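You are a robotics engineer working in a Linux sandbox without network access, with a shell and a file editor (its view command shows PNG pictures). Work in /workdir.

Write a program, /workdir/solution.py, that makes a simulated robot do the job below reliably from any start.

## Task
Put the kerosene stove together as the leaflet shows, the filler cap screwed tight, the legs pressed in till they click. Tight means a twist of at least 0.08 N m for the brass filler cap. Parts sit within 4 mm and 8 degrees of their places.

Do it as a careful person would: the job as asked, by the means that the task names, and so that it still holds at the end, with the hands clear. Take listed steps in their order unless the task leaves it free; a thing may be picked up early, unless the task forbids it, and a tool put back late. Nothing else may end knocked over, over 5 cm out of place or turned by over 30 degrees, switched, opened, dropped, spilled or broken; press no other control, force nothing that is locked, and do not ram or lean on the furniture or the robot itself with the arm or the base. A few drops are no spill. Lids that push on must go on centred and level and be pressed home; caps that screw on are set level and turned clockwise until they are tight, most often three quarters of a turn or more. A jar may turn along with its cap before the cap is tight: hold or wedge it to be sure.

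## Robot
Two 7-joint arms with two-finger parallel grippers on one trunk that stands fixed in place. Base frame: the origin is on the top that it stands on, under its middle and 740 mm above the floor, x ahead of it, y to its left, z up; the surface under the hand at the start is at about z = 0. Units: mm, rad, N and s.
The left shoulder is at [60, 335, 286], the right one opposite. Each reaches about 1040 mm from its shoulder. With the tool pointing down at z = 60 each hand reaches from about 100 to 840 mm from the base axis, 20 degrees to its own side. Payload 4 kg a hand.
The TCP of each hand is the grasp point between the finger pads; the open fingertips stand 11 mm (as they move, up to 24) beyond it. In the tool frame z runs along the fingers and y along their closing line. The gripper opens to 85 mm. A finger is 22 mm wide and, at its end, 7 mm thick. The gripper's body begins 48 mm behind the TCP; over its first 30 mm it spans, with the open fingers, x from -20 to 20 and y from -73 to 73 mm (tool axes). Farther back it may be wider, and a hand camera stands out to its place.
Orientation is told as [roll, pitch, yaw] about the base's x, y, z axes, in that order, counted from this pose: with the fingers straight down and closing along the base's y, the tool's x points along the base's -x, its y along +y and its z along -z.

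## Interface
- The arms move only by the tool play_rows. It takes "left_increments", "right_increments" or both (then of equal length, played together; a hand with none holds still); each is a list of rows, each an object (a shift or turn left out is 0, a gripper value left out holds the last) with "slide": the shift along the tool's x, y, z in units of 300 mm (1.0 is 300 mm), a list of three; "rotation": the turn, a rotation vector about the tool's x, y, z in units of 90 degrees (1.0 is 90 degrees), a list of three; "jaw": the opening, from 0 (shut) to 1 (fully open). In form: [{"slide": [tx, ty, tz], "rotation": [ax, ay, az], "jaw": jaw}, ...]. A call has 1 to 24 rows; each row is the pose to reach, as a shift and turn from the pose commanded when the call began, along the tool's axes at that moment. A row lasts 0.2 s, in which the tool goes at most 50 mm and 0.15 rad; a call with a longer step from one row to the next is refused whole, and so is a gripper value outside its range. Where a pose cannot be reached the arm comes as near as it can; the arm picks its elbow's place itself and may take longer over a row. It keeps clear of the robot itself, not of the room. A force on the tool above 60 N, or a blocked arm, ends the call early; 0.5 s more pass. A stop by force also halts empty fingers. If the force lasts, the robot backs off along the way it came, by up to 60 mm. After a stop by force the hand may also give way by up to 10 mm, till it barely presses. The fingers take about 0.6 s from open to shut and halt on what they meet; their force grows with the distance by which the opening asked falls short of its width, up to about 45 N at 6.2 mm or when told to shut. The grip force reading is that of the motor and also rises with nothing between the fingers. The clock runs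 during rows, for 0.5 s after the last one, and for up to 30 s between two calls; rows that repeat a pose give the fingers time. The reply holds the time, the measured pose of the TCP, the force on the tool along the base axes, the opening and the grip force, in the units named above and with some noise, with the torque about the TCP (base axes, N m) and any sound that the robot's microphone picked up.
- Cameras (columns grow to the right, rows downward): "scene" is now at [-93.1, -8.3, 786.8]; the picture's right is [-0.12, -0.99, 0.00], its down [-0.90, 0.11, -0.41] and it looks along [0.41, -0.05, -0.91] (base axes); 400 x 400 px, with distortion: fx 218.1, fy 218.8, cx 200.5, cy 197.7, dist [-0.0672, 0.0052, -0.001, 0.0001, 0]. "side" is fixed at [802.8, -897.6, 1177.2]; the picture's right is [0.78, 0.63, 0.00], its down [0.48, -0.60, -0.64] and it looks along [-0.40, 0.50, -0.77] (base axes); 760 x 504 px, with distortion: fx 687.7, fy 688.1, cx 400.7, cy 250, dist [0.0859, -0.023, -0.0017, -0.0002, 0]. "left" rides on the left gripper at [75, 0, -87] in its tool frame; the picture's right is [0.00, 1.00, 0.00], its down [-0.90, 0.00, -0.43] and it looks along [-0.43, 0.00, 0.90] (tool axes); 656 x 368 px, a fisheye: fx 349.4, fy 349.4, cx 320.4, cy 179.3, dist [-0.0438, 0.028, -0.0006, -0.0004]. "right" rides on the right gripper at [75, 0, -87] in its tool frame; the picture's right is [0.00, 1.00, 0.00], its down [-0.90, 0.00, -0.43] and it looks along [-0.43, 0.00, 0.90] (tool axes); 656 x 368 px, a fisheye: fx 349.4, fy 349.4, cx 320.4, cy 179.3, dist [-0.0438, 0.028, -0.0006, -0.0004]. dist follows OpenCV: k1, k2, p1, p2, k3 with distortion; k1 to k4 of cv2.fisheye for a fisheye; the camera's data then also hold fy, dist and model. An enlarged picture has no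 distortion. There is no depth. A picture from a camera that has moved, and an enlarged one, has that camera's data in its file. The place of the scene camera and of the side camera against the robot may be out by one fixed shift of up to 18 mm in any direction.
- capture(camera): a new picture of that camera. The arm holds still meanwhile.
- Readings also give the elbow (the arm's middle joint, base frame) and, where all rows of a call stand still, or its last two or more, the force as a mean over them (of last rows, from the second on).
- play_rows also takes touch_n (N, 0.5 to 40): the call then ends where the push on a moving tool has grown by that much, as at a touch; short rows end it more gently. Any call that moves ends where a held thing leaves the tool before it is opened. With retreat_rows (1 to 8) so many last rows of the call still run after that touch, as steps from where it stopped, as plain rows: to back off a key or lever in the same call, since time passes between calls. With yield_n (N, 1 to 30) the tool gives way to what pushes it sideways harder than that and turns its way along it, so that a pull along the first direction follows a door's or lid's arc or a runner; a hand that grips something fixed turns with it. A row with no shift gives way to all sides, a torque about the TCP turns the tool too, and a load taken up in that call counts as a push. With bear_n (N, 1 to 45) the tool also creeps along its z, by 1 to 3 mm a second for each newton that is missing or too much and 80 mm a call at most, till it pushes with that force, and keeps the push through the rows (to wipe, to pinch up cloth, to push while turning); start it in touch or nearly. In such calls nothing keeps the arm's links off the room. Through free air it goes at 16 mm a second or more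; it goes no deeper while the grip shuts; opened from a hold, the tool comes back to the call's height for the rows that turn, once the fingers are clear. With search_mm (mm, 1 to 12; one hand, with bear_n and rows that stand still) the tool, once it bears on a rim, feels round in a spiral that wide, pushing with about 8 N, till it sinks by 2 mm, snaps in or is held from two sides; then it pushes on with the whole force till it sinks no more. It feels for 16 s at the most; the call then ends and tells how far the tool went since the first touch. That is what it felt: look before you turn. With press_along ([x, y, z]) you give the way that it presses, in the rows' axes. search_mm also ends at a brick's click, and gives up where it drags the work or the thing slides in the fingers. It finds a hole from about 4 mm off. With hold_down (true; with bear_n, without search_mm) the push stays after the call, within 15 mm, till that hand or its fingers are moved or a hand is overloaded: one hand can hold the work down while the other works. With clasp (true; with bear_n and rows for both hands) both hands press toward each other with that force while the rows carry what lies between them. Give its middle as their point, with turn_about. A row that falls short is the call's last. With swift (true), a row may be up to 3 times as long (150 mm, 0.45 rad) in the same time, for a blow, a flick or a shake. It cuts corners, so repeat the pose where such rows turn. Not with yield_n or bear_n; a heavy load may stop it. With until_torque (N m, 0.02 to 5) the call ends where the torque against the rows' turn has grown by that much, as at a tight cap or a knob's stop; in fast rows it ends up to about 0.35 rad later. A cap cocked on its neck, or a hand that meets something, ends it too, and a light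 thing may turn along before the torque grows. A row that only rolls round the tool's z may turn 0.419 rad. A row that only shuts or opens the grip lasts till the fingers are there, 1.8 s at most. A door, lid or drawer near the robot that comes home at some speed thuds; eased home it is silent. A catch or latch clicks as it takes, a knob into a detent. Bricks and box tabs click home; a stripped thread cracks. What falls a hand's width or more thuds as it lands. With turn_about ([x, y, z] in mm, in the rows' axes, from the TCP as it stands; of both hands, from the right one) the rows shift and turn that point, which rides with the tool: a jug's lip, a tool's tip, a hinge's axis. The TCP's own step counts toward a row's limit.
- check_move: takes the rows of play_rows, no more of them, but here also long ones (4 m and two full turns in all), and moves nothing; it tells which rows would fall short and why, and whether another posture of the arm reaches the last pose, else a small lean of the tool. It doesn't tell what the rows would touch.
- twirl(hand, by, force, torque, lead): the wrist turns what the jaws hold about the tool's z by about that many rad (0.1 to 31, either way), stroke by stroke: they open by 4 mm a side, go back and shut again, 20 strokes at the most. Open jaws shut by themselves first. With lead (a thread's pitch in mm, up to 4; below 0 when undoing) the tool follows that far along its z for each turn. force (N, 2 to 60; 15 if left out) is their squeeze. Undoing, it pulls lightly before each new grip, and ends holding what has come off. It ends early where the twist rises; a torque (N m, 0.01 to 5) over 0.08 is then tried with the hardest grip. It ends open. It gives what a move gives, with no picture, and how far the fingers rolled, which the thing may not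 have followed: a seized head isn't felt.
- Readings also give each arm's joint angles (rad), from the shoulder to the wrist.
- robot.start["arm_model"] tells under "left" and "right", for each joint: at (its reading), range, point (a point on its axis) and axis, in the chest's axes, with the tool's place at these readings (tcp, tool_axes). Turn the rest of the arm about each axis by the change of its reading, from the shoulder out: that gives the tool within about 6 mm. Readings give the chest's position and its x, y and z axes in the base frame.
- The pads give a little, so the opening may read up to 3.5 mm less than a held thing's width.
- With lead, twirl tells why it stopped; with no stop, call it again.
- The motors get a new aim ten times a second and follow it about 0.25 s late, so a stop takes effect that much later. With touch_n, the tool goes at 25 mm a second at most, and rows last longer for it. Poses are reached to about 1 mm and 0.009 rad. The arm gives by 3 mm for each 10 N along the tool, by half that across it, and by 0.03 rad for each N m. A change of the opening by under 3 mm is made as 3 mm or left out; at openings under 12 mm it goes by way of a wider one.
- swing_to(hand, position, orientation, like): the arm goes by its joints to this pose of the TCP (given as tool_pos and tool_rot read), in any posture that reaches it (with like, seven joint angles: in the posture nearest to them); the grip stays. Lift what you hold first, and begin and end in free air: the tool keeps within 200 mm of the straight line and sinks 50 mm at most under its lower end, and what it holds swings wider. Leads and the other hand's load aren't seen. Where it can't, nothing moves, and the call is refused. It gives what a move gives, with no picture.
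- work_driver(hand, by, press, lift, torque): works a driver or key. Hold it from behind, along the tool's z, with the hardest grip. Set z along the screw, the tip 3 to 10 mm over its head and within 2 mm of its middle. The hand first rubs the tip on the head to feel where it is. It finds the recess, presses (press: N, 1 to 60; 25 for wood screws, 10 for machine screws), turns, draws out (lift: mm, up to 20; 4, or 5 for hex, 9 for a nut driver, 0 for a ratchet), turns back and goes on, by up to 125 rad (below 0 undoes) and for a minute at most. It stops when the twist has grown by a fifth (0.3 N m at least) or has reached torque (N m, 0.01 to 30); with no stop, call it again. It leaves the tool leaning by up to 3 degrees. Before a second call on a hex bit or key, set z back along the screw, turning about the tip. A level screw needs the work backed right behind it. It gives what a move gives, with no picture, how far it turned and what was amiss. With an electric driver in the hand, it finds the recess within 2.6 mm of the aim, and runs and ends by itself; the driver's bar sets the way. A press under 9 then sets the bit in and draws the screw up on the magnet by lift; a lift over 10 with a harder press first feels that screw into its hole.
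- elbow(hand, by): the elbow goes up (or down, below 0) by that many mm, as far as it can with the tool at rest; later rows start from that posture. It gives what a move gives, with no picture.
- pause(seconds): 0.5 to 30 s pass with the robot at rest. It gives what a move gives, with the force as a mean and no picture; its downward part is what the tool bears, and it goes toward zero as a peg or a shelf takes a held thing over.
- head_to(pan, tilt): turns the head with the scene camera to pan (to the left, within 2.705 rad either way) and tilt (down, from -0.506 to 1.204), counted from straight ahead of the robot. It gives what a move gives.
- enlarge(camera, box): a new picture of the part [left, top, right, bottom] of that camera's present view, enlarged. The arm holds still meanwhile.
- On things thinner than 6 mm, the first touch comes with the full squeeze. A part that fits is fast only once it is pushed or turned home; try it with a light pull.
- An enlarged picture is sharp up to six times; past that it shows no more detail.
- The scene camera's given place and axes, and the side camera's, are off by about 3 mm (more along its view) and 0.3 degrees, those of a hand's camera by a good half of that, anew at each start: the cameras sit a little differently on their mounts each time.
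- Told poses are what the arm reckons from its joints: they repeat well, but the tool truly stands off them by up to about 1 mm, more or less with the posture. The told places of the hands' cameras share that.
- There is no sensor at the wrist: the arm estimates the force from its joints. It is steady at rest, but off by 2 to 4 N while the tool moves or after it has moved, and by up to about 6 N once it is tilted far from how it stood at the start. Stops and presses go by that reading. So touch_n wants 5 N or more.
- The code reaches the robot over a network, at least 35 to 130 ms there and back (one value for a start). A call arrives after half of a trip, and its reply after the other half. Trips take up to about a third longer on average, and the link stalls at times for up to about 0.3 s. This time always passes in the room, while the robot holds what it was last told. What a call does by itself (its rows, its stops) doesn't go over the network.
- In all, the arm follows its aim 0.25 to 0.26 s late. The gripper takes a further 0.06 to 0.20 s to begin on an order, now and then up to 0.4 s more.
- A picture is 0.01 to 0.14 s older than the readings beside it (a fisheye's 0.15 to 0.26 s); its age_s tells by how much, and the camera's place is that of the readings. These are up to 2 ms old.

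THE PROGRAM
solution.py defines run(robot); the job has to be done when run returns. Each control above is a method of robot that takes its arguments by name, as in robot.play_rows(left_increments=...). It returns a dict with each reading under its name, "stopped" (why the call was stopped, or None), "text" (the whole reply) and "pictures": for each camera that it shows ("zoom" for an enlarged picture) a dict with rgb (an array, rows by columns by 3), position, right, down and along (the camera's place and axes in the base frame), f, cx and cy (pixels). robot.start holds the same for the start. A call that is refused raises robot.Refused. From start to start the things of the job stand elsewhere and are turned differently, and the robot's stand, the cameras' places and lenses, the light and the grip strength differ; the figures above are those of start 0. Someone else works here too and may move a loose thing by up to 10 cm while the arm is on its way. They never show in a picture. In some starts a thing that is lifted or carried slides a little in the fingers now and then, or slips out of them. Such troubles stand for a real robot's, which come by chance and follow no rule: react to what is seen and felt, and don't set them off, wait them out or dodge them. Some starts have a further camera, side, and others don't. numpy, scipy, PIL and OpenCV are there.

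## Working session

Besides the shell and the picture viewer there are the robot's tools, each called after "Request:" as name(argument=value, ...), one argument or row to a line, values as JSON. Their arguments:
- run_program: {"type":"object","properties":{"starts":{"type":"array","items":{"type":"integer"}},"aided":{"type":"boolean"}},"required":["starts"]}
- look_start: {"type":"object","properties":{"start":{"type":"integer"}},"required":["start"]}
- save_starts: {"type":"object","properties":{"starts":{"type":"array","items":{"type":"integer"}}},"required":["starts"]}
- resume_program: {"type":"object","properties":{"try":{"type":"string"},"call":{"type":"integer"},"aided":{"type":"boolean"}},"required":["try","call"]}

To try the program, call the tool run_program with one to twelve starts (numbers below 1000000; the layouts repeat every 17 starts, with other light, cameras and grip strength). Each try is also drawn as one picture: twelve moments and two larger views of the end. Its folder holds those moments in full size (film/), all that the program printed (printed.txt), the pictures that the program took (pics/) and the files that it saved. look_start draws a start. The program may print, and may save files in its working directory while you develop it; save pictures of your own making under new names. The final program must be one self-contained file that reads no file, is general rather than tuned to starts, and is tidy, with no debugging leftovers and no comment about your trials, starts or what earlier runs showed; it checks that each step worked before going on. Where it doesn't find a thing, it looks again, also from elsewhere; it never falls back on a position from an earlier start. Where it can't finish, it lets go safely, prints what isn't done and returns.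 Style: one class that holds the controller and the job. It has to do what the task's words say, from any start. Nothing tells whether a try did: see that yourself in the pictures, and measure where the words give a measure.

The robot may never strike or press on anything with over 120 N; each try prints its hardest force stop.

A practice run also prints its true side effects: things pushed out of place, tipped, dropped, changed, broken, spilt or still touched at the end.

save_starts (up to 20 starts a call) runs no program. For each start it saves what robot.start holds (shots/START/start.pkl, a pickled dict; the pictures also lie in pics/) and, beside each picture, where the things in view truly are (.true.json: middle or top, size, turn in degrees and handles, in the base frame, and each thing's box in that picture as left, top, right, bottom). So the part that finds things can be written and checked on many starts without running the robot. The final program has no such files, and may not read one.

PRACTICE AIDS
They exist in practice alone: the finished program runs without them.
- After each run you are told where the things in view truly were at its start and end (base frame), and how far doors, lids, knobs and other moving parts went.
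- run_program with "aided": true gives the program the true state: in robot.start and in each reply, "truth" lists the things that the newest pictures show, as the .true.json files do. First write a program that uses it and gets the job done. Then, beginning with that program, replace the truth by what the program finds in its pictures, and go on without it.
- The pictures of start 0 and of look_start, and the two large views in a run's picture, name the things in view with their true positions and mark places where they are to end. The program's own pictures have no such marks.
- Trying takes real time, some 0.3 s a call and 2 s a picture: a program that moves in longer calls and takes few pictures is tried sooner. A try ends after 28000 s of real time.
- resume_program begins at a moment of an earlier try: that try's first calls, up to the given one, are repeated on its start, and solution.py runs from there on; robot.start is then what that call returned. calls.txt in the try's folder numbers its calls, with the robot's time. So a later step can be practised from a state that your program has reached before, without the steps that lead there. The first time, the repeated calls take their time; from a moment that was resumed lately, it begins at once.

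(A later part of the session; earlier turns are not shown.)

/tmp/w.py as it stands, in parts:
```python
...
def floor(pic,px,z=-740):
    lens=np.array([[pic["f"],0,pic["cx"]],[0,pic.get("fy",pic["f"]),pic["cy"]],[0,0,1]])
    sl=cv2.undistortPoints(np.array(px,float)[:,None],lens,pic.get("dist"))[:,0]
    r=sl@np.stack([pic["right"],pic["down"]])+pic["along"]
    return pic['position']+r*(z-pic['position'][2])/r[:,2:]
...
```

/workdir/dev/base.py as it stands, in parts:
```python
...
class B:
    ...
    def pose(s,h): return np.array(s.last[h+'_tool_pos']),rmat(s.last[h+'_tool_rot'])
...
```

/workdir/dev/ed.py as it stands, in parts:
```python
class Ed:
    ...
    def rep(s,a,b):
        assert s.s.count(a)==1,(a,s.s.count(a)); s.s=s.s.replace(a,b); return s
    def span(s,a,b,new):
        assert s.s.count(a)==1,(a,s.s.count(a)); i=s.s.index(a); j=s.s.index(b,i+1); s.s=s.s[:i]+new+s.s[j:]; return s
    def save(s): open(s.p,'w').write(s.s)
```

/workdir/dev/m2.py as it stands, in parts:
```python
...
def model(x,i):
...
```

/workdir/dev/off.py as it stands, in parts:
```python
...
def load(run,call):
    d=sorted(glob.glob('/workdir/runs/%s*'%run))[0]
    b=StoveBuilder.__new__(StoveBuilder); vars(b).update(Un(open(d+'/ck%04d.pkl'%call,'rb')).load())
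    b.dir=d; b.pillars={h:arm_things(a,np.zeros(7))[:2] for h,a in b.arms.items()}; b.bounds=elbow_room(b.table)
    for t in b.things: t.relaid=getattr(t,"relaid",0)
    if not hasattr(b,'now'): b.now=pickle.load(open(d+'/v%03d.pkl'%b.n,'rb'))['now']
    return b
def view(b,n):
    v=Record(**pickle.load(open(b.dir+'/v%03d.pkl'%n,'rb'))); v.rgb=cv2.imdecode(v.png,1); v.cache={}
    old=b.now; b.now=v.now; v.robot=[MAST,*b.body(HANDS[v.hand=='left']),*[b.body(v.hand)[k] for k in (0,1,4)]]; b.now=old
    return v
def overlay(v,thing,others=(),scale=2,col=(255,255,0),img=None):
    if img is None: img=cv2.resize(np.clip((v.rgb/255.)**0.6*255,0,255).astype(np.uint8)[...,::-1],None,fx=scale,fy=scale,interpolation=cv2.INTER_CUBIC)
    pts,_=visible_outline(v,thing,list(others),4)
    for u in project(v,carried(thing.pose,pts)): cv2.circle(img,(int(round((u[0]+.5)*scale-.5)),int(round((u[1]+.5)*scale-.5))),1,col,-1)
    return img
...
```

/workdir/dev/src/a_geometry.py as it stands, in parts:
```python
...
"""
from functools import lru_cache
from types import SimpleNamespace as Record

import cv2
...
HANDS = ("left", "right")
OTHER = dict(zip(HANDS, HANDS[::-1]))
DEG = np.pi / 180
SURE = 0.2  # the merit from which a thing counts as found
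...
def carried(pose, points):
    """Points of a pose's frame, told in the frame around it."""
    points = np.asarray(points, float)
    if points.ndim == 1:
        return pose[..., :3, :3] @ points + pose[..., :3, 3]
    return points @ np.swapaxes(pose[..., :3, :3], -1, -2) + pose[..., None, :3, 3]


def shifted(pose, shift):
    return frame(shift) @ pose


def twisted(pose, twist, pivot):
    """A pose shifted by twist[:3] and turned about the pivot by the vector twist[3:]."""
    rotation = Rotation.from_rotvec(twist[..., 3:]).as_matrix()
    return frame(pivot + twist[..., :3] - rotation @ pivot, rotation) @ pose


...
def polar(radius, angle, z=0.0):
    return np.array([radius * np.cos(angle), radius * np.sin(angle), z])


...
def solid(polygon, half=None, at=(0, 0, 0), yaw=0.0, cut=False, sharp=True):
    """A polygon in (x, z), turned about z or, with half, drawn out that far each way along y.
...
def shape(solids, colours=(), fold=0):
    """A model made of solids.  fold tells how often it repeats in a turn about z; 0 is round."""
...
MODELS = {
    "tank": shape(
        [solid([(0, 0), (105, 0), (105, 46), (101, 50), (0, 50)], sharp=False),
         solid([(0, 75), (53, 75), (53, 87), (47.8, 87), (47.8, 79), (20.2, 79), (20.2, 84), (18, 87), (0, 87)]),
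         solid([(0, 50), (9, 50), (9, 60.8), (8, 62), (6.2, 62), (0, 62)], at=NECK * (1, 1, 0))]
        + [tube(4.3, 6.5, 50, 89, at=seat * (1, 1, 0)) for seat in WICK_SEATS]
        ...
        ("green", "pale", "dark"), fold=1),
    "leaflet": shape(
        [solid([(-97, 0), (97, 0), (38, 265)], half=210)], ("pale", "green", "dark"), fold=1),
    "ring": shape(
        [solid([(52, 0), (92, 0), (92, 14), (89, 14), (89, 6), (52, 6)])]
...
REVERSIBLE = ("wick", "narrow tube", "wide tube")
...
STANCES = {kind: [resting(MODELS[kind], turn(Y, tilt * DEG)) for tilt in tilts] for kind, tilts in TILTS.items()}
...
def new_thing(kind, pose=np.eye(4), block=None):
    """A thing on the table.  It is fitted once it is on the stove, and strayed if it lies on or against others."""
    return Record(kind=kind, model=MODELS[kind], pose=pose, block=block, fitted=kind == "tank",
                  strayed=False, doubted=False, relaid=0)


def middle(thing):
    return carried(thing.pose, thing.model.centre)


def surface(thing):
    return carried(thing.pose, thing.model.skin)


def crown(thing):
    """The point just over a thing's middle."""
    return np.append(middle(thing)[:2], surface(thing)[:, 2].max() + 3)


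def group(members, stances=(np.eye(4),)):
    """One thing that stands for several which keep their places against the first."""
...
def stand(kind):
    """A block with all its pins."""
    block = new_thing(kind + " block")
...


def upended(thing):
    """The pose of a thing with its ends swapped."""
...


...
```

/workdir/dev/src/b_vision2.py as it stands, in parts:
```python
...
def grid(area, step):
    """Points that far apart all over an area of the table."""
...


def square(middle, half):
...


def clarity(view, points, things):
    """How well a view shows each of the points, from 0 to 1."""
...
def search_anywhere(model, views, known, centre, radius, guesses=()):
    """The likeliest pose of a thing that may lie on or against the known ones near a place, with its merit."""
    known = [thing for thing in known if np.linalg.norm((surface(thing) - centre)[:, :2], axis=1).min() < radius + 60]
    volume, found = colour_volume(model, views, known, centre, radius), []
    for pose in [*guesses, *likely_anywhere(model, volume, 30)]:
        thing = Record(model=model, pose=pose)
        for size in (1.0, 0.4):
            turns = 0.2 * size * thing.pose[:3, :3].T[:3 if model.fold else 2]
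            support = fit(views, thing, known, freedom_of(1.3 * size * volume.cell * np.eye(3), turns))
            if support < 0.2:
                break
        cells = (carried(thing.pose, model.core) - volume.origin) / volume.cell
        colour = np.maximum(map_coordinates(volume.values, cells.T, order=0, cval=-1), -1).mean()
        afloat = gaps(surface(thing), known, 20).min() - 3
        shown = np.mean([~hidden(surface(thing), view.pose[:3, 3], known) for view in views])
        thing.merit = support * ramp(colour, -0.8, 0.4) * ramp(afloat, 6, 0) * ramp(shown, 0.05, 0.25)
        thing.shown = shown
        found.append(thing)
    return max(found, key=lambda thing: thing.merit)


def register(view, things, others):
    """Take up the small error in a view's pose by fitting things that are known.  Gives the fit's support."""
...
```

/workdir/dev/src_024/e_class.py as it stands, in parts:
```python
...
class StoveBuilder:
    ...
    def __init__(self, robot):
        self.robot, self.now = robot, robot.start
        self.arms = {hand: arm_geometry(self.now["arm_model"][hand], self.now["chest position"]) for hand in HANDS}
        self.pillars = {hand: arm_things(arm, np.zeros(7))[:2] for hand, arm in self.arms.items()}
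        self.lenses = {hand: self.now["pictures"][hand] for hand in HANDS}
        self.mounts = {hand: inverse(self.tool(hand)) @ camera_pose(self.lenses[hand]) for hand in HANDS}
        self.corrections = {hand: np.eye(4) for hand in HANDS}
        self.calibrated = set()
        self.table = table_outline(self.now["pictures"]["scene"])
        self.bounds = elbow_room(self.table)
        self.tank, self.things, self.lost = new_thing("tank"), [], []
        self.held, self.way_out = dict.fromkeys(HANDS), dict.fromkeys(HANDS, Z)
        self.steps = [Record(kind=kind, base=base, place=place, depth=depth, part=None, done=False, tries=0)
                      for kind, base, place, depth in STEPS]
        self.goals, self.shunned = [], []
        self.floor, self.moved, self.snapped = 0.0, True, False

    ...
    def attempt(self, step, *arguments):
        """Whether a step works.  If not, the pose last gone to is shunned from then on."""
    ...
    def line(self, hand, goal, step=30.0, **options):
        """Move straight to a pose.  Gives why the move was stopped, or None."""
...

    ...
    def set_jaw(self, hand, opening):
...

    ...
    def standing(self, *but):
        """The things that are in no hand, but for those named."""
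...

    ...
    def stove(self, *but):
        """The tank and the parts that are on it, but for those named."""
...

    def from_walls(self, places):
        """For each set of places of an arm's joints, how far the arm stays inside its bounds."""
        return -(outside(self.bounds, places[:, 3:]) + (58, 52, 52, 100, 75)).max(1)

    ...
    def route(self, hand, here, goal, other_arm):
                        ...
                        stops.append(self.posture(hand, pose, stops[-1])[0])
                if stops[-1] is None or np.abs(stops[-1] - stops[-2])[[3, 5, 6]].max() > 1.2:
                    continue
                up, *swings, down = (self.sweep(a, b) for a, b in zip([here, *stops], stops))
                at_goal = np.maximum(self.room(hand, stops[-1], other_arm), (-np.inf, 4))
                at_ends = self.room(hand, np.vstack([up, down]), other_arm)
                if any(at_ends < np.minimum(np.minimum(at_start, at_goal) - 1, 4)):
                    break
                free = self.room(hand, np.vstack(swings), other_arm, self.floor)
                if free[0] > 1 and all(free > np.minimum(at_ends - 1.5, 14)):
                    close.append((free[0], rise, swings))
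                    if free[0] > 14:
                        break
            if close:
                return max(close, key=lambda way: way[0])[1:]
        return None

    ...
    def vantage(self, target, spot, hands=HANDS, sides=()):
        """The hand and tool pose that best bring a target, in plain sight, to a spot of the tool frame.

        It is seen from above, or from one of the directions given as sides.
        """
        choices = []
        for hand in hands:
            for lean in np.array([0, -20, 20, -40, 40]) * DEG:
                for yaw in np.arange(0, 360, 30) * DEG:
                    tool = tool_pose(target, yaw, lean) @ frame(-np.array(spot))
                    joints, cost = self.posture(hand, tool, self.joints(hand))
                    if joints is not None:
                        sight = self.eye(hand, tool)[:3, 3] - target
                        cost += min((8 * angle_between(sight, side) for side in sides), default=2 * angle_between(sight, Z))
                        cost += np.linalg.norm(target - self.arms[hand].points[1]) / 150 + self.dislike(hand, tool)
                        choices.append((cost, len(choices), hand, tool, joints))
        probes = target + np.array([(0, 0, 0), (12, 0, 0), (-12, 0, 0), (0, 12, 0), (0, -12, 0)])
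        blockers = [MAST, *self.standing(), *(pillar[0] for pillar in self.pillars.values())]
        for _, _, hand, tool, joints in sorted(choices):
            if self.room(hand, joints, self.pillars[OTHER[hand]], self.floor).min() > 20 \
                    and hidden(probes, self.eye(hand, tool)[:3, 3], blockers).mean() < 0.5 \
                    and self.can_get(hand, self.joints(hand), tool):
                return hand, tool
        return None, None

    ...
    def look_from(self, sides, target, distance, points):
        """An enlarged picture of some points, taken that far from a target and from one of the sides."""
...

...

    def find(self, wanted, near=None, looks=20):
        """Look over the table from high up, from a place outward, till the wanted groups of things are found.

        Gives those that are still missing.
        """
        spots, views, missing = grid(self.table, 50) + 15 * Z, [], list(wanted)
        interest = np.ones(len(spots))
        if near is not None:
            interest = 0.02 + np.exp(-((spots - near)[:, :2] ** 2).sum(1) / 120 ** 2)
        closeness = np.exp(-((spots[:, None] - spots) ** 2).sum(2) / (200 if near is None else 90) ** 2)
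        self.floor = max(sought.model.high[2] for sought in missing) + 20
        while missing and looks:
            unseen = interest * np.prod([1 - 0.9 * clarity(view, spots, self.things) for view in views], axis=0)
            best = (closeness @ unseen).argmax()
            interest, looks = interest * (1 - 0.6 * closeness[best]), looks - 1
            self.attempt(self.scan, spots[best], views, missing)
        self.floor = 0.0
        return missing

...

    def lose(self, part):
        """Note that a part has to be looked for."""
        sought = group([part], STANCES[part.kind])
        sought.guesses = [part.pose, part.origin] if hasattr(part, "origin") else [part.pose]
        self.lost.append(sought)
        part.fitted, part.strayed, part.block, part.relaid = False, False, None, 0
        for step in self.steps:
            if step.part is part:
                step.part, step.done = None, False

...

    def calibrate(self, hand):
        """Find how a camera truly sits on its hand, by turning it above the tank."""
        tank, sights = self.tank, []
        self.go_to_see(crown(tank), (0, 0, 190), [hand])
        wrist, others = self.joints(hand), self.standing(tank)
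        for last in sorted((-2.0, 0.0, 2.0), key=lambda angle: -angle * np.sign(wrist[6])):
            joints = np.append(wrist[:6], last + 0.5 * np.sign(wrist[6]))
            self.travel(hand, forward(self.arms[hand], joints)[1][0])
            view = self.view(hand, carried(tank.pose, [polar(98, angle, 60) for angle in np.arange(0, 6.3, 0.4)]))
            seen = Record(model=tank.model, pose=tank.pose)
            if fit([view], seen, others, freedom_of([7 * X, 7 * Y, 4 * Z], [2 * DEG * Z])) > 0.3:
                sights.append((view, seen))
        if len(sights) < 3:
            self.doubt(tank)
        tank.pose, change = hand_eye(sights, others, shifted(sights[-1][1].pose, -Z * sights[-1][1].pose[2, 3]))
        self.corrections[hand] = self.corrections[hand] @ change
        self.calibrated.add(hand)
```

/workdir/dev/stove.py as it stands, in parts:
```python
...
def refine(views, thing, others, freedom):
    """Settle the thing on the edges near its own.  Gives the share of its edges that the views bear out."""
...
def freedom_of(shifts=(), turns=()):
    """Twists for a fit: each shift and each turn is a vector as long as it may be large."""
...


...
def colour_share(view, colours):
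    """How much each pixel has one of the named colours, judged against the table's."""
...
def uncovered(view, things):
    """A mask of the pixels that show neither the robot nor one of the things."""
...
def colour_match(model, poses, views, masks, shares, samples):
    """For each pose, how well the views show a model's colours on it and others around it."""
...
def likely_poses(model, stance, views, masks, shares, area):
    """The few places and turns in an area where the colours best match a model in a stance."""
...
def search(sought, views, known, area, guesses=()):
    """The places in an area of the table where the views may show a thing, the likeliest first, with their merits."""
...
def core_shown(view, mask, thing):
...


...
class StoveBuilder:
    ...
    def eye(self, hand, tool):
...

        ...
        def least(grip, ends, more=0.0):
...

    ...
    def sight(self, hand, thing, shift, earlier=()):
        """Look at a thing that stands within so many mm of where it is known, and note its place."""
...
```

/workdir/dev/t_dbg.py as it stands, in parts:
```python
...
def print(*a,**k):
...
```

```bash
cd /workdir/dev; cat > x3.py <<'E'
from off import *
import json,os
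def go(run,kind,stem):
    d='/workdir/runs/'+run
    ck=sorted(glob.glob(d+'/ck*.pkl'))[0]; b=load(run,int(ck[-8:-4])); old=b.things
    vs=[view(b,n) for n in range(1,b.n+1)]; vs=[v for v in vs if v.fisheye is not None][:9]
    for t in [t for t in old if t.kind==kind]:
        known=[] if kind=='leaflet' else [o for o in old if o is not t]
        s=group([new_thing(kind)])
        masks=[uncovered(v,known) for v in vs]; shares=[colour_share(v,s.model.colours)*m for v,m in zip(vs,masks)]
        print(run,kind,middle(t),'cm all',colour_match(s.model,t.pose[None],vs,masks,shares,60),'each',[(round(float(colour_match(s.model,t.pose[None],[v],[m],[sh],60)[0]),2),round(float(core_shown(v,m,t).mean()),2)) for v,m,sh in zip(vs,masks,shares)])
        print('  likely',[(carried(p,s.model.centre).round().tolist(),round(float(colour_match(s.model,p[None],vs,masks,shares,60)[0]),2),round(np.arctan2(p[1,0],p[0,0])/DEG)) for p in likely_poses(s.model,np.eye(4),vs,masks,shares,b.table)],round(np.arctan2(t.pose[1,0],t.pose[0,0])/DEG))
        print('  search',[(round(float(g.merit),2),round(g.support,2),middle(g).round().tolist()) for g in search(s,vs,known,b.table)])
    ims=[overlay(v,t,known,scale=1) for v in vs]; ims+=[0*ims[0]]*(-len(ims)%3)
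    cv2.imwrite('/tmp/%s.png'%stem,np.vstack([np.hstack(ims[i:i+3]) for i in range(0,len(ims),3)]))
go('024_start13','leaflet','a'); go('022_start8','leaflet','b'); go('023_start2','leaflet','c'); go('024_start12','narrow tube','d'); go('024_start6','rest','e')
E
python3 x3.py
```

```text
024_start13 leaflet [ 615.58 -236.9   132.5 ] cm all [0.42] each [(0.25, 0.08), (0.41, 0.27), (0.35, 0.52), (0.42, 0.3), (0.0, 0.0), (0.13, 0.1)]
  likely [([425.0, 6.0, 132.0], 0.52, 60), ([395.0, -114.0, 132.0], 0.51, 30), ([335.0, 6.0, 132.0], 0.5, 15), ([335.0, 36.0, 133.0], 0.48, -165), ([605.0, -144.0, 132.0], 0.47, 180)] -6
  search [(0.13, 0.26, [448.0, -19.0, 132.0]), (0.09, 0.25, [578.0, -126.0, 132.0]), (0.08, 0.17, [375.0, -71.0, 133.0]), (0.06, 0.14, [363.0, -6.0, 133.0]), (0.05, 0.12, [363.0, -16.0, 132.0])]
022_start8 leaflet [ 575.6  -225.79  132.5 ] cm all [0.4] each [(0.35, 0.8), (0.39, 0.72), (-0.14, 0.0), (0.0, 0.0)]
  likely [([202.0, -8.0, 132.0], 0.52, -60), ([322.0, -68.0, 132.0], 0.51, 180), ([262.0, -68.0, 132.0], 0.48, -15), ([232.0, -38.0, 132.0], 0.46, 135), ([622.0, -8.0, 132.0], 0.46, -45)] -12
  search [(0.06, 0.13, [200.0, -51.0, 132.0]), (0.05, 0.15, [229.0, -96.0, 132.0]), (0.04, 0.15, [353.0, -111.0, 132.0]), (0.03, 0.08, [612.0, -6.0, 132.0])]
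023_start2 leaflet [ 606.21 -256.65  132.5 ] cm all [0.45] each [(0.38, 0.77), (0.42, 0.6), (0.0, 0.0), (0.0, 0.0)]
  likely [([318.0, -54.0, 133.0], 0.55, -165), ([288.0, -54.0, 132.0], 0.51, 15), ([228.0, -24.0, 132.0], 0.51, -45), ([258.0, -54.0, 132.0], 0.5, -15), ([228.0, -24.0, 132.0], 0.47, 135)] -4
  search [(0.07, 0.16, [201.0, -58.0, 132.0]), (0.05, 0.12, [258.0, -94.0, 133.0]), (0.05, 0.1, [207.0, -38.0, 132.0]), (0.04, 0.13, [342.0, -71.0, 132.0]), (0.03, 0.1, [311.0, -91.0, 132.0])]
024_start12 narrow tube [375.23 238.09  40.  ] cm all [0.37] each [(0.52, 0.78), (0.0, 0.0), (0.35, 1.0), (0.0, 0.0), (0.13, 1.0), (-0.05, 0.0), (0.32, 1.0), (0.0, 0.0), (0.0, 0.0)]
  likely [([-56.0, -24.0, 40.0], 0.45, 0), ([87.0, -361.0, 40.0], 0.44, 0), ([727.0, -475.0, 40.0], 0.42, 0), ([539.0, -452.0, 40.0], 0.41, 0), ([493.0, 296.0, 40.0], 0.41, 0)] 0
  search []
024_start6 rest [  26.76 -107.23   15.  ] cm all [0.36] each [(0.0, 0.0), (0.48, 0.88), (0.18, 0.9), (0.0, 0.0), (0.0, 0.0), (0.29, 1.0)]
  likely [([288.0, -484.0, 15.0], 0.62, -150), ([-44.0, -36.0, 15.0], 0.61, 150), ([268.0, -480.0, 15.0], 0.61, -15), ([344.0, -480.0, 15.0], 0.61, -15), ([-112.0, -304.0, 15.0], 0.6, -75)] -41
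  search [(0.18, 0.28, [288.0, -484.0, 15.0]), (0.1, 0.16, [273.0, -479.0, 15.0]), (0.09, 0.17, [348.0, -477.0, 15.0])]
024_start6 rest [ 175.85 -324.99   15.  ] cm all [0.41] each [(0.0, 0.0), (0.0, 0.0), (0.41, 1.0), (0.0, 0.0), (0.0, 0.0), (0.0, 0.0)]
  likely [([180.0, -324.0, 15.0], 0.71, 135), ([172.0, -316.0, 15.0], 0.68, -45), ([288.0, -484.0, 15.0], 0.62, -150), ([-44.0, -36.0, 15.0], 0.61, 150), ([268.0, -480.0, 15.0], 0.61, -15)] 141
  search [(0.53, 0.74, [176.0, -319.0, 15.0]), (0.49, 0.68, [177.0, -320.0, 15.0]), (0.18, 0.28, [288.0, -484.0, 15.0]), (0.1, 0.16, [273.0, -479.0, 15.0])]
024_start6 rest [ 119.17 -211.74   15.  ] cm all [0.38] each [(0.0, 0.0), (0.0, 0.0), (0.16, 1.0), (0.0, 0.0), (0.0, 0.0), (0.53, 1.0)]
  likely [([288.0, -484.0, 15.0], 0.62, -150), ([-44.0, -36.0, 15.0], 0.61, 150), ([268.0, -480.0, 15.0], 0.61, -15), ([344.0, -480.0, 15.0], 0.61, -15), ([-112.0, -304.0, 15.0], 0.6, -75)] -66
  search [(0.18, 0.28, [288.0, -484.0, 15.0]), (0.1, 0.16, [273.0, -479.0, 15.0]), (0.09, 0.17, [348.0, -477.0, 15.0])]
```

```bash
cd /workdir/dev; cat > x3.py <<'E'
from off import *
import json,os
for run in sys.argv[1:]:
    d='/workdir/runs/'+run
    ck=sorted(glob.glob(d+'/ck*.pkl'))[0]; b=load(run,int(ck[-8:-4])); old=b.things
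    vs=[view(b,n) for n in range(1,b.n+1)]; vs=[v for v in vs if v.fisheye is not None][:9]
    t=[t for t in old if t.kind=='leaflet'][0]; out=[]
    for known in ([],[o for o in old if o.kind in('tank','ring')]):
      for cols in (("pale","green","dark"),("pale",),("pale","green")):
        MODELS['leaflet'].colours=cols
        r=search(group([new_thing('leaflet')]),vs,known,b.table)
        ok=[np.linalg.norm(middle(g)-middle(t))<14 and g.pose[:3,0]@t.pose[:3,0]>0.9 for g in r]
        good=next((g for g,o in zip(r,ok) if o),None); bad=next((g for g,o in zip(r,ok) if not o),None)
        out.append('%s/%s%s'%('%.2f(%.2f)'%(good.merit,good.support) if good else '-','%.2f(%.2f)'%(bad.merit,bad.support) if bad else '-','' if ok and ok[0] else '!!'))
    print(run,len(vs),' | '.join(out),flush=True)
E
(python3 x3.py 024_start4 024_start12 024_start9 024_start11 024_start13 024_start6 022_start8 > /tmp/a.txt &  python3 x3.py 023_start0 023_start2 023_start3 023_start7 020_start1 020_start5 020_start10 > /tmp/b.txt; wait); cat /tmp/a.txt /tmp/b.txt
```

```text
024_start4 9 0.23(0.43)/0.14(0.30) | 0.24(0.43)/0.14(0.30) | 0.24(0.43)/0.14(0.30) | 0.22(0.43)/0.14(0.30) | 0.24(0.43)/0.14(0.30) | 0.24(0.43)/0.14(0.30)
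024_start12 9 0.24(0.42)/0.15(0.27) | 0.23(0.42)/0.17(0.36) | 0.22(0.42)/0.17(0.36) | 0.24(0.42)/0.14(0.25) | 0.22(0.42)/0.17(0.36) | 0.22(0.42)/0.17(0.36)
024_start9 7 0.20(0.35)/0.15(0.32) | 0.22(0.37)/0.16(0.31) | 0.20(0.35)/0.16(0.32) | 0.21(0.37)/0.15(0.32) | 0.22(0.37)/0.16(0.32) | 0.23(0.37)/0.16(0.32)
024_start11 3 0.25(0.61)/0.13(0.30) | 0.27(0.61)/0.10(0.28) | 0.25(0.61)/0.12(0.30) | 0.25(0.61)/0.19(0.46) | 0.27(0.61)/0.10(0.28) | 0.25(0.61)/0.18(0.46)
024_start13 6 -/0.13(0.26)!! | 0.26(0.52)/0.10(0.26) | -/0.13(0.26)!! | 0.23(0.52)/0.12(0.29) | 0.27(0.52)/0.14(0.27) | 0.23(0.52)/0.12(0.29)
024_start6 6 0.21(0.39)/0.12(0.30) | 0.25(0.44)/0.13(0.30) | 0.23(0.44)/0.13(0.30) | 0.22(0.39)/0.12(0.30) | 0.25(0.44)/0.13(0.30) | 0.24(0.44)/0.13(0.30)
022_start8 4 -/0.06(0.13)!! | 0.37(0.78)/0.24(0.64) | -/0.10(0.26)!! | 0.33(0.77)/0.15(0.43) | 0.33(0.77)/0.24(0.64) | 0.33(0.77)/0.16(0.44)
023_start0 4 0.15(0.31)/0.14(0.29) | 0.18(0.31)/0.17(0.41) | 0.17(0.31)/0.12(0.22) | 0.24(0.53)/0.14(0.29) | 0.18(0.31)/0.17(0.41) | 0.22(0.48)/0.12(0.22)
023_start2 4 -/0.07(0.16)!! | 0.22(0.49)/0.16(0.38) | 0.21(0.50)/0.07(0.16) | 0.21(0.49)/0.16(0.40) | 0.22(0.49)/0.16(0.38) | 0.22(0.52)/0.16(0.40)
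023_start3 6 0.20(0.39)/0.25(0.41)!! | 0.20(0.39)/0.25(0.41)!! | 0.20(0.40)/0.24(0.41)!! | 0.20(0.39)/0.26(0.41)!! | 0.20(0.39)/0.25(0.41)!! | 0.20(0.39)/0.25(0.41)!!
023_start7 7 0.28(0.48)/0.23(0.40) | 0.32(0.48)/0.24(0.40) | 0.32(0.48)/0.24(0.40) | 0.28(0.48)/0.24(0.40) | 0.32(0.48)/0.24(0.40) | 0.32(0.48)/0.25(0.40)
020_start1 4 0.24(0.52)/0.12(0.27) | 0.23(0.52)/0.13(0.33) | -/0.12(0.27)!! | 0.24(0.51)/0.13(0.27) | 0.24(0.52)/0.12(0.27) | 0.24(0.52)/0.13(0.27)
020_start5 5 0.21(0.39)/0.16(0.36) | 0.22(0.39)/0.16(0.35) | 0.22(0.39)/0.16(0.35) | 0.21(0.39)/0.16(0.36) | 0.22(0.39)/0.16(0.35) | 0.22(0.39)/0.16(0.35)
020_start10 7 0.23(0.36)/0.08(0.17) | 0.23(0.36)/0.16(0.31) | 0.22(0.36)/0.08(0.16) | 0.23(0.36)/0.07(0.21) | 0.23(0.36)/0.16(0.31) | 0.22(0.36)/0.09(0.25)
```

```bash
cd /workdir/dev; cat > x3.py <<'E'
from off import *
import json,os
MODELS['leaflet'].colours=('pale',)
for run in sys.argv[1:]:
    d='/workdir/runs/'+run
    ck=sorted(glob.glob(d+'/ck*.pkl'))[0]; b=load(run,int(ck[-8:-4])); old=b.things
    vs=[view(b,n) for n in range(1,b.n+1)]; vs=[v for v in vs if v.fisheye is not None][:9]
    t=[t for t in old if t.kind=='leaflet'][0]; out=[]
    f=lambda g:'%.2f(%.2f) %d,%d,%d'%(getattr(g,'merit',0),getattr(g,'support',0),*middle(g)[:2],np.arctan2(g.pose[1,0],g.pose[0,0])/DEG)
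    r=search(group([new_thing('leaflet')]),vs,[],b.table)
    print(run,'old',f(t),'|',' | '.join(map(f,r[:3])),flush=True)
    s=group([new_thing('leaflet')]); s.stances=[]
    r=search(s,vs,[],b.table,[shifted(r[0].pose,v) for v in (0*X,20*X,-20*X,20*Y,-20*Y)])
    print('      again',' | '.join(map(f,r[:5])),flush=True)
    if run in('023_start3','023_start7'):
        ims=[overlay(v,r[0],[],scale=1) for v in vs]; ims+=[0*ims[0]]*(-len(ims)%2)
        cv2.imwrite('/tmp/%s.png'%run,np.vstack([np.hstack(ims[i:i+2]) for i in range(0,len(ims),2)]))
E
(python3 x3.py 024_start4 024_start12 024_start9 024_start11 024_start13 024_start6 022_start8 > /tmp/a.txt &  python3 x3.py 023_start0 023_start2 023_start3 023_start7 020_start1 020_start5 020_start10 > /tmp/b.txt; wait); cat /tmp/a.txt /tmp/b.txt
```

```text
024_start4 old 0.00(0.00) 609,-176,0 | 0.24(0.43) 608,-176,-1 | 0.14(0.30) 607,-176,179 | 0.09(0.21) 606,-262,179
      again 0.24(0.43) 608,-176,-1 | 0.24(0.43) 608,-176,-1 | 0.24(0.43) 608,-176,-1 | 0.24(0.42) 607,-176,-1 | 0.24(0.43) 608,-176,-1
024_start12 old 0.00(0.00) 595,-251,-2 | 0.23(0.42) 596,-248,-2 | 0.17(0.36) 593,-329,-2 | 0.14(0.25) 596,-259,177
      again 0.23(0.43) 596,-248,-2 | 0.23(0.43) 596,-248,-2 | 0.23(0.43) 596,-248,-2 | 0.23(0.42) 596,-248,-2 | 0.23(0.42) 596,-248,-2
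024_start9 old 0.00(0.00) 581,-263,-10 | 0.22(0.37) 581,-263,-10 | 0.16(0.31) 581,-264,169 | 0.16(0.32) 567,-342,-9
      again 0.22(0.37) 581,-263,-10 | 0.22(0.37) 581,-263,-10 | 0.22(0.37) 581,-263,-10 | 0.22(0.37) 581,-263,-10 | 0.21(0.36) 581,-264,-10
024_start11 old 0.00(0.00) 647,-298,0 | 0.27(0.61) 647,-298,0 | 0.10(0.28) 646,-246,-179 | 0.09(0.19) 705,-311,-159
      again 0.27(0.61) 647,-298,0 | 0.27(0.61) 647,-298,0 | 0.26(0.60) 647,-298,0 | 0.26(0.60) 646,-298,0 | 0.26(0.61) 648,-298,0
024_start13 old 0.00(0.00) 615,-236,-5 | 0.26(0.52) 615,-237,-5 | 0.10(0.26) 597,-244,-158 | 0.10(0.24) 694,-257,172
      again 0.28(0.53) 602,-230,-7 | 0.24(0.50) 616,-237,-5 | 0.24(0.49) 616,-237,-5 | 0.24(0.50) 615,-236,-5 | 0.23(0.50) 611,-236,-4
024_start6 old 0.00(0.00) 548,-154,-10 | 0.25(0.44) 549,-155,-10 | 0.13(0.30) 548,-154,169 | 0.10(0.37) 483,-313,116
      again 0.22(0.39) 548,-154,-10 | 0.22(0.39) 548,-154,-10 | 0.22(0.39) 549,-154,-10 | 0.22(0.39) 548,-154,-10 | 0.22(0.39) 548,-154,-10
022_start8 old 0.00(0.00) 575,-225,-11 | 0.37(0.78) 575,-225,-11 | 0.36(0.78) 576,-225,-11 | 0.24(0.64) 576,-225,168
      again 0.37(0.77) 575,-225,-11 | 0.37(0.77) 575,-225,-11 | 0.37(0.78) 575,-225,-11 | 0.36(0.78) 576,-225,-11 | 0.36(0.78) 576,-225,-11
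023_start0 old 0.00(0.00) 619,-318,3 | 0.18(0.31) 619,-317,3 | 0.17(0.41) 624,-397,2 | 0.12(0.22) 618,-317,-177
      again 0.29(0.52) 620,-317,2 | 0.19(0.32) 619,-316,3 | 0.18(0.31) 619,-316,3 | 0.18(0.32) 618,-317,3 | 0.18(0.31) 619,-317,3
023_start2 old 0.00(0.00) 606,-256,-4 | 0.22(0.49) 606,-256,-4 | 0.16(0.38) 605,-256,175 | 0.11(0.23) 559,-259,-18
      again 0.23(0.52) 606,-256,-4 | 0.23(0.52) 606,-256,-4 | 0.22(0.50) 606,-256,-4 | 0.22(0.52) 606,-256,-4 | 0.22(0.52) 606,-256,-4
023_start3 old 0.00(0.00) 734,223,-89 | 0.25(0.41) 734,221,90 | 0.20(0.39) 734,221,-89 | 0.17(0.35) 808,221,90
      again 0.25(0.41) 734,221,90 | 0.25(0.41) 734,221,90 | 0.25(0.41) 734,221,90 | 0.25(0.41) 734,221,90 | 0.25(0.41) 734,221,90
023_start7 old 0.00(0.00) 615,-279,-1 | 0.32(0.48) 615,-279,-1 | 0.24(0.40) 615,-281,178 | 0.20(0.33) 613,-335,-1
      again 0.33(0.48) 614,-279,-1 | 0.33(0.48) 614,-279,-1 | 0.33(0.48) 614,-279,-1 | 0.33(0.48) 614,-279,-1 | 0.32(0.48) 614,-279,-1
020_start1 old 0.00(0.00) 591,-407,-1 | 0.23(0.52) 585,-402,-4 | 0.13(0.33) 663,-586,175 | 0.12(0.32) 716,-445,176
      again 0.24(0.53) 585,-402,-4 | 0.23(0.52) 585,-402,-4 | 0.23(0.53) 585,-403,-4 | 0.23(0.52) 585,-403,-4 | 0.23(0.51) 585,-403,-4
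020_start5 old 0.00(0.00) 615,-175,-3 | 0.22(0.39) 615,-175,-3 | 0.16(0.35) 614,-176,176 | 0.13(0.28) 609,-255,-3
      again 0.25(0.44) 614,-175,-3 | 0.25(0.44) 614,-175,-3 | 0.24(0.42) 615,-175,-3 | 0.23(0.41) 615,-175,-3 | 0.23(0.41) 615,-175,-3
020_start10 old 0.00(0.00) 615,-470,2 | 0.23(0.36) 615,-470,2 | 0.16(0.31) 618,-550,2 | 0.12(0.27) 615,-471,-177
      again 0.23(0.36) 615,-470,2 | 0.23(0.36) 615,-470,2 | 0.23(0.36) 615,-470,2 | 0.23(0.36) 614,-470,2 | 0.23(0.36) 614,-470,2
```

View /tmp/023_start3.png

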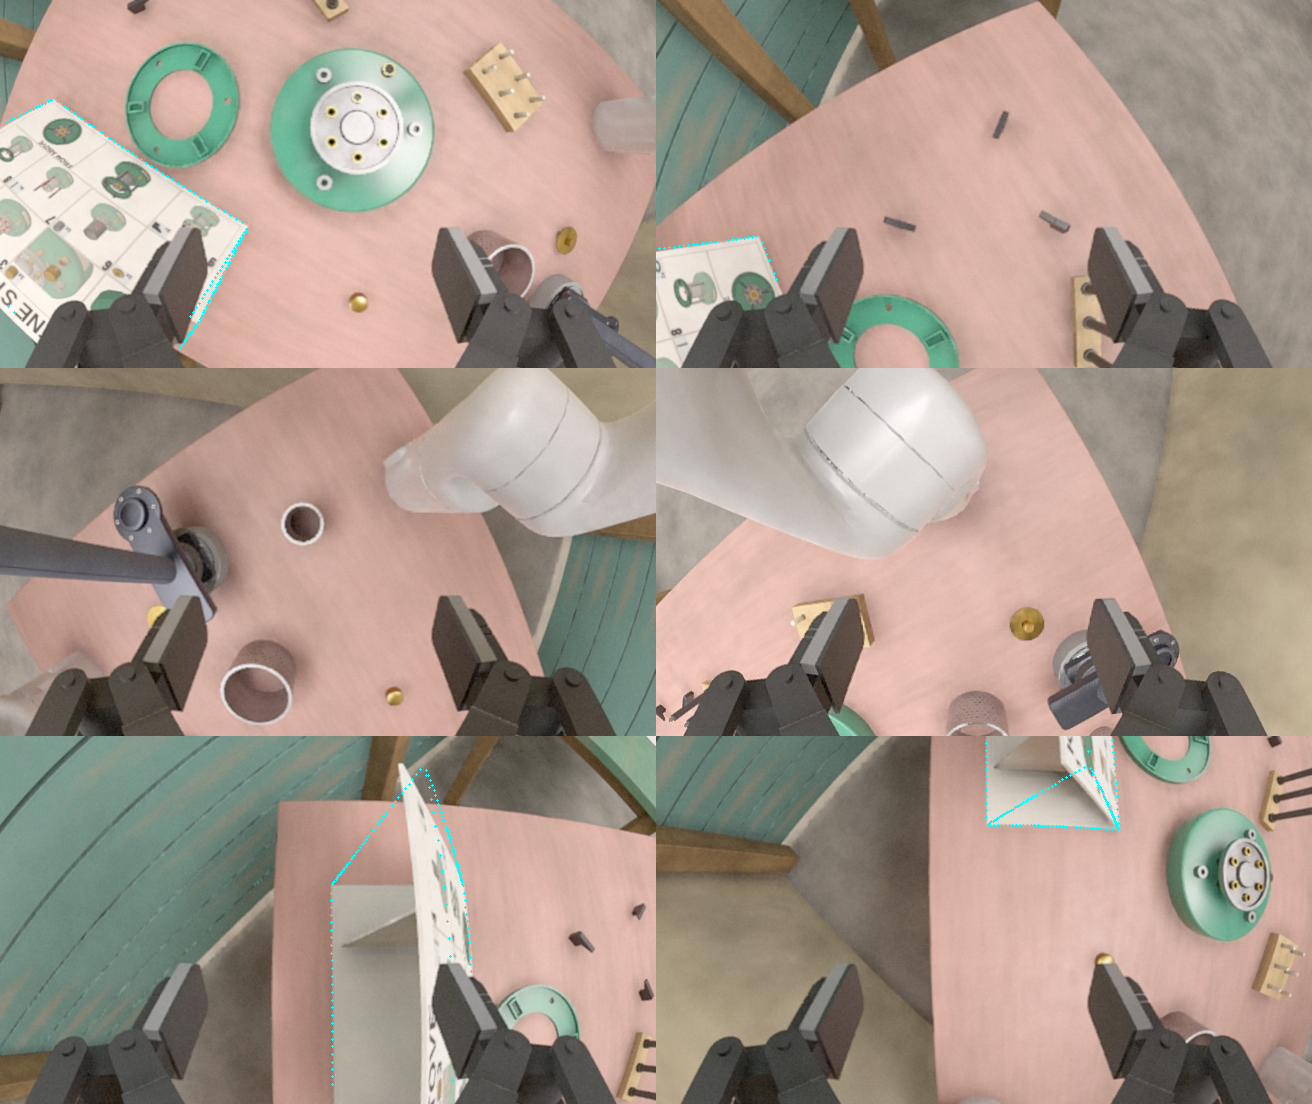

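```bash
cd /workdir/dev; cat > x3.py <<'E'
from off import *
MODELS['leaflet'].colours=('pale',)
data=[]
for run in '024_start4 024_start12 024_start9 024_start6 023_start3 023_start7 020_start5 020_start10'.split():
    d='/workdir/runs/'+run
    ck=sorted(glob.glob(d+'/ck*.pkl'))[0]; b=load(run,int(ck[-8:-4]))
    vs=[view(b,n) for n in range(1,b.n+1)]; vs=[v for v in vs if v.fisheye is not None][:9]
    r=search(group([new_thing('leaflet')]),vs,[],b.table); data.append((vs,r[0].pose))
for z in (255,265,275,285):
    row=[]
    for x in (30,38,44,50,56,62):
        m=shape([solid([(-97, 0), (97, 0), (x, z)], half=210)],fold=1)
        row.append(np.mean([refine(vs,Record(model=m,pose=p),[],freedom_of([3*X,3*Y,2*Z],[0.01*Z])) for vs,p in data]))
    print(z,np.round(row,3))
E
python3 x3.py
```

```text
255 [0.4  0.44 0.48 0.53 0.52 0.45]
265 [0.39 0.41 0.44 0.49 0.54 0.48]
275 [0.4  0.39 0.42 0.46 0.49 0.53]
285 [0.4  0.39 0.4  0.43 0.45 0.49]
```

```bash
cd /workdir/dev; sed -i 's/for z in (255,265,275,285)/for z in (250,254,258,262,266)/; s/for x in (30,38,44,50,56,62)/for x in (48,50,52,54,56,58)/' x3.py; python3 x3.py
```

```text
250 [0.52 0.51 0.5  0.5  0.48 0.46]
254 [0.52 0.53 0.52 0.51 0.52 0.48]
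258 [0.5  0.52 0.53 0.52 0.54 0.51]
262 [0.47 0.5  0.52 0.54 0.53 0.52]
266 [0.47 0.49 0.51 0.52 0.54 0.53]
```

```bash
cd /workdir/dev; cat > e1.py <<'E'
from ed import Ed
g=Ed('a_geometry.py')
g.rep('''    "leaflet": shape(
        [solid([(-97, 0), (97, 0), (38, 265)], half=210)], ("pale", "green", "dark"), fold=1),
''','''    "leaflet": shape([solid([(-97, 0), (97, 0), (55, 262)], half=210)], ("pale",), fold=1),
''')
g.rep('from functools import lru_cache\n','from functools import lru_cache\nfrom itertools import chain, islice\n')
g.save()
v=Ed('b_vision2.py')
v.rep("        thing.shown = shown\n","")
v.save()
e=Ed('e_class.py')
e.rep("self.floor, self.moved, self.snapped = 0.0, True, False","self.moved, self.snapped = True, False")
e.rep('''    def from_walls(self''','''    def floor(self):
        """The height above which the hands miss the things whose places are not known."""
        return max((sought.model.high[2] + 20 for sought in self.lost), default=0.0)

    def from_walls(self''')
e.s=e.s.replace("other_arm, self.floor)","other_arm, self.floor())").replace("self.pillars[OTHER[hand]], self.floor)","self.pillars[OTHER[hand]], self.floor())")
e.span("    def find(self, wanted","    def lose(self",'''    def overlook(self, near=None):
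        """Pictures of the table from high up and from a place outward, each of what the earlier ones show least."""
        spots = grid(self.table, 50) + 15 * Z
        interest = np.ones(len(spots))
        if near is not None:
            interest = 0.02 + np.exp(-((spots - near)[:, :2] ** 2).sum(1) / 120 ** 2)
        closeness = np.exp(-((spots[:, None] - spots) ** 2).sum(2) / (200 if near is None else 90) ** 2)
        for _ in range(22):
            best = (closeness @ interest).argmax()
            interest = interest * (1 - 0.6 * closeness[best])
            hand, tool = self.vantage(spots[best], (-90, 0, 345))
            if hand and self.attempt(self.travel, hand, tool):
                view = self.view(hand)
                interest = interest * (1 - 0.9 * clarity(view, spots, self.things))
                yield view

    def find(self, sought, views, more):
        """Whether some pictures of the table, or else more, show a lost group, and a closer look bears that out."""
        for batch in chain([views[:]], ([view] for view in more)):
            views += [view for view in batch if not any(view is other for other in views)]
            guesses = [guess for view in batch for guess in search(sought, [view], self.things, self.table)
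                       if guess.merit > SURE / 2 and guess.shown > 0.6]
            fresh = (guess for guess in sorted(guesses, key=lambda guess: -guess.merit)
                     if all(np.linalg.norm(middle(guess) - middle(tried)) > 20 for tried in sought.tried))
            for guess in islice(fresh, min(len(batch), 3)):
                sought.tried.append(guess)
                if self.attempt(self.examine, sought, guess):
                    return True
        return False

    def admit(self, found, pose):
        """Note a lost group as being at a pose."""
        self.things += found.members
        self.lost = [sought for sought in self.lost if sought is not found]
        for member, place in zip(found.members, found.places):
            member.pose = pose @ place
            if member.kind in REVERSIBLE and member.pose[2, 2] < -0.1:
                member.pose = upended(member)

    def examine(self, sought, guess):
        """Look closely, and from its broad side, where a lost group seems to be, and note it if it is there."""
        centre, size = middle(guess), sought.model.size
        spreads, axes = np.linalg.eigh(np.cov(surface(guess)[:, :2].T))
        across = np.append(axes[:, 0], 0) * 0.8 * (spreads[1] > 1.6 * spreads[0])
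        view = self.look_from([Z + across, Z - across], crown(guess), 140 + size / 3, self.around(guess, 20 + size / 8))
        poses = [twisted(guess.pose, np.array([0, 0, 0, 0, 0, yaw]), centre) for yaw in np.arange(0, 360, 60) * DEG]
        sights = [seen for seen in search(sought, [view], self.things, square(centre, 0.8 * size + 15), poses)
                  if seen.merit > SURE and seen.shown > 0.7 and np.linalg.norm(middle(seen) - centre) < 10 + size / 3]
        if not sights:
            raise RuntimeError(f"no {sought.kind} is where one seemed to be")
        self.admit(sought, max((seen for seen in sights if seen.merit > 0.7 * sights[0].merit),
                               key=lambda seen: seen.support).pose)

    def hunt(self, sought, near, sights):
        """Look from all round for a part that may lie on or against others near a place, and add the likeliest sight."""
        if np.linalg.norm((near - middle(self.tank))[:2]) < 125:
            near = (near + 2 * middle(self.tank)) / 3
        radius = 115 + sought.model.size / 4
        around = [thing for thing in self.things if thing.kind != "leaflet"
                  and np.linalg.norm((middle(thing) - near)[:2]) < radius + 30]
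        target = np.append(near[:2], max([crown(thing)[2] for thing in around], default=20))
        points = np.array([near * (1, 1, 0) + polar(radius, angle, z) for angle in range(7) for z in (0, target[2] + 20)])
        views = [self.look_from([polar(0.7, angle, 1)], target, 200, points) for angle in np.array([45, 135, 225, 315]) * DEG]
        for view in views if around else ():
            register(view, around, self.standing(*around))
        sights.append(search_anywhere(sought.model, views, self.things, near, radius, sought.guesses))

''')
e.span("    def lose(self","    def calibrate(",'''    def miss(self, sought):
        """Note that a group of things has to be looked for."""
        sought.tried, self.things = [], self.standing(*sought.members)
        self.lost.append(sought)

    def lose(self, part):
        """Note that a part has to be looked for, and may lie in any way."""
        sought = group([part], STANCES[part.kind])
        sought.guesses = [part.pose, part.origin]
        self.miss(sought)
        part.fitted, part.strayed, part.block, part.relaid = False, False, None, 0
        for step in self.steps:
            if step.part is part:
                step.part, step.done = None, False

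    def doubt(self, thing, trouble="is not where it was"):
        """Give up on a thing's place: first together with all that it stands on, the next time by itself."""
        if thing is self.tank or (thing.fitted and not thing.doubted):
            self.miss(group(self.stove()))
        elif thing.block and not thing.doubted:
            self.miss(group([thing.block] + [pin for pin in self.things if pin.block is thing.block]))
        else:
            self.lose(thing)
        thing.doubted = True
        raise RuntimeError(f"the {thing.kind} {trouble}")

    def retrieve(self, sought):
        """Find a lost group again: near its last place, then all over the table, and at last among other things."""
        pictures, part, sights = self.overlook(middle(sought)), sought.members[0], []
        sought.tried = []
        if self.find(sought, [], islice(pictures, 2)):
            return
        if sought.guesses:
            self.attempt(self.hunt, sought, middle(sought), sights)
        if part.doubted or not sights or sights[0].merit < 2 * SURE:
            if self.find(sought, [], pictures):
                return
            for likely in [self.tank, *sorted(sought.tried, key=lambda guess: -guess.merit)[:2]] if sought.guesses else ():
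                if all(seen.merit < 2 * SURE for seen in sights):
                    self.attempt(self.hunt, sought, middle(likely), sights)
        if all(seen.merit < SURE for seen in sights):
            raise RuntimeError(f"the {sought.kind} cannot be found")
        self.admit(sought, max(sights, key=lambda seen: seen.merit).pose)
        part.strayed = True

    def survey(self):
        """Look over the table, and find the things on it: the large ones first, as bits of them resemble the small ones."""
        for hand in HANDS:
            self.set_jaw(hand, 85)
            self.line(hand, shifted(self.tool(hand), Z * max(0, 370 - self.tool(hand)[2, 3])))
        leaflet, tank, views, pictures = group([new_thing("leaflet")]), group([self.tank]), [], self.overlook()
        singles = ("ring", "wide tube", "narrow tube", "spreader", "cap", "rest", "rest", "rest")
        groups = [stand("leg"), tank, stand("wick"), *(group([new_thing(kind)]) for kind in singles)]
        for sought in (leaflet, *groups):
            self.miss(sought)
        while not self.things:
            views += islice(pictures, 2 if views else 8)
            for seen in search(leaflet, views, [], self.table)[:1]:
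                if seen.merit > SURE and seen.shown > 0.8:
                    self.admit(leaflet, seen.pose)
            ...
''')
E
echo
```

```text
(no output)
```

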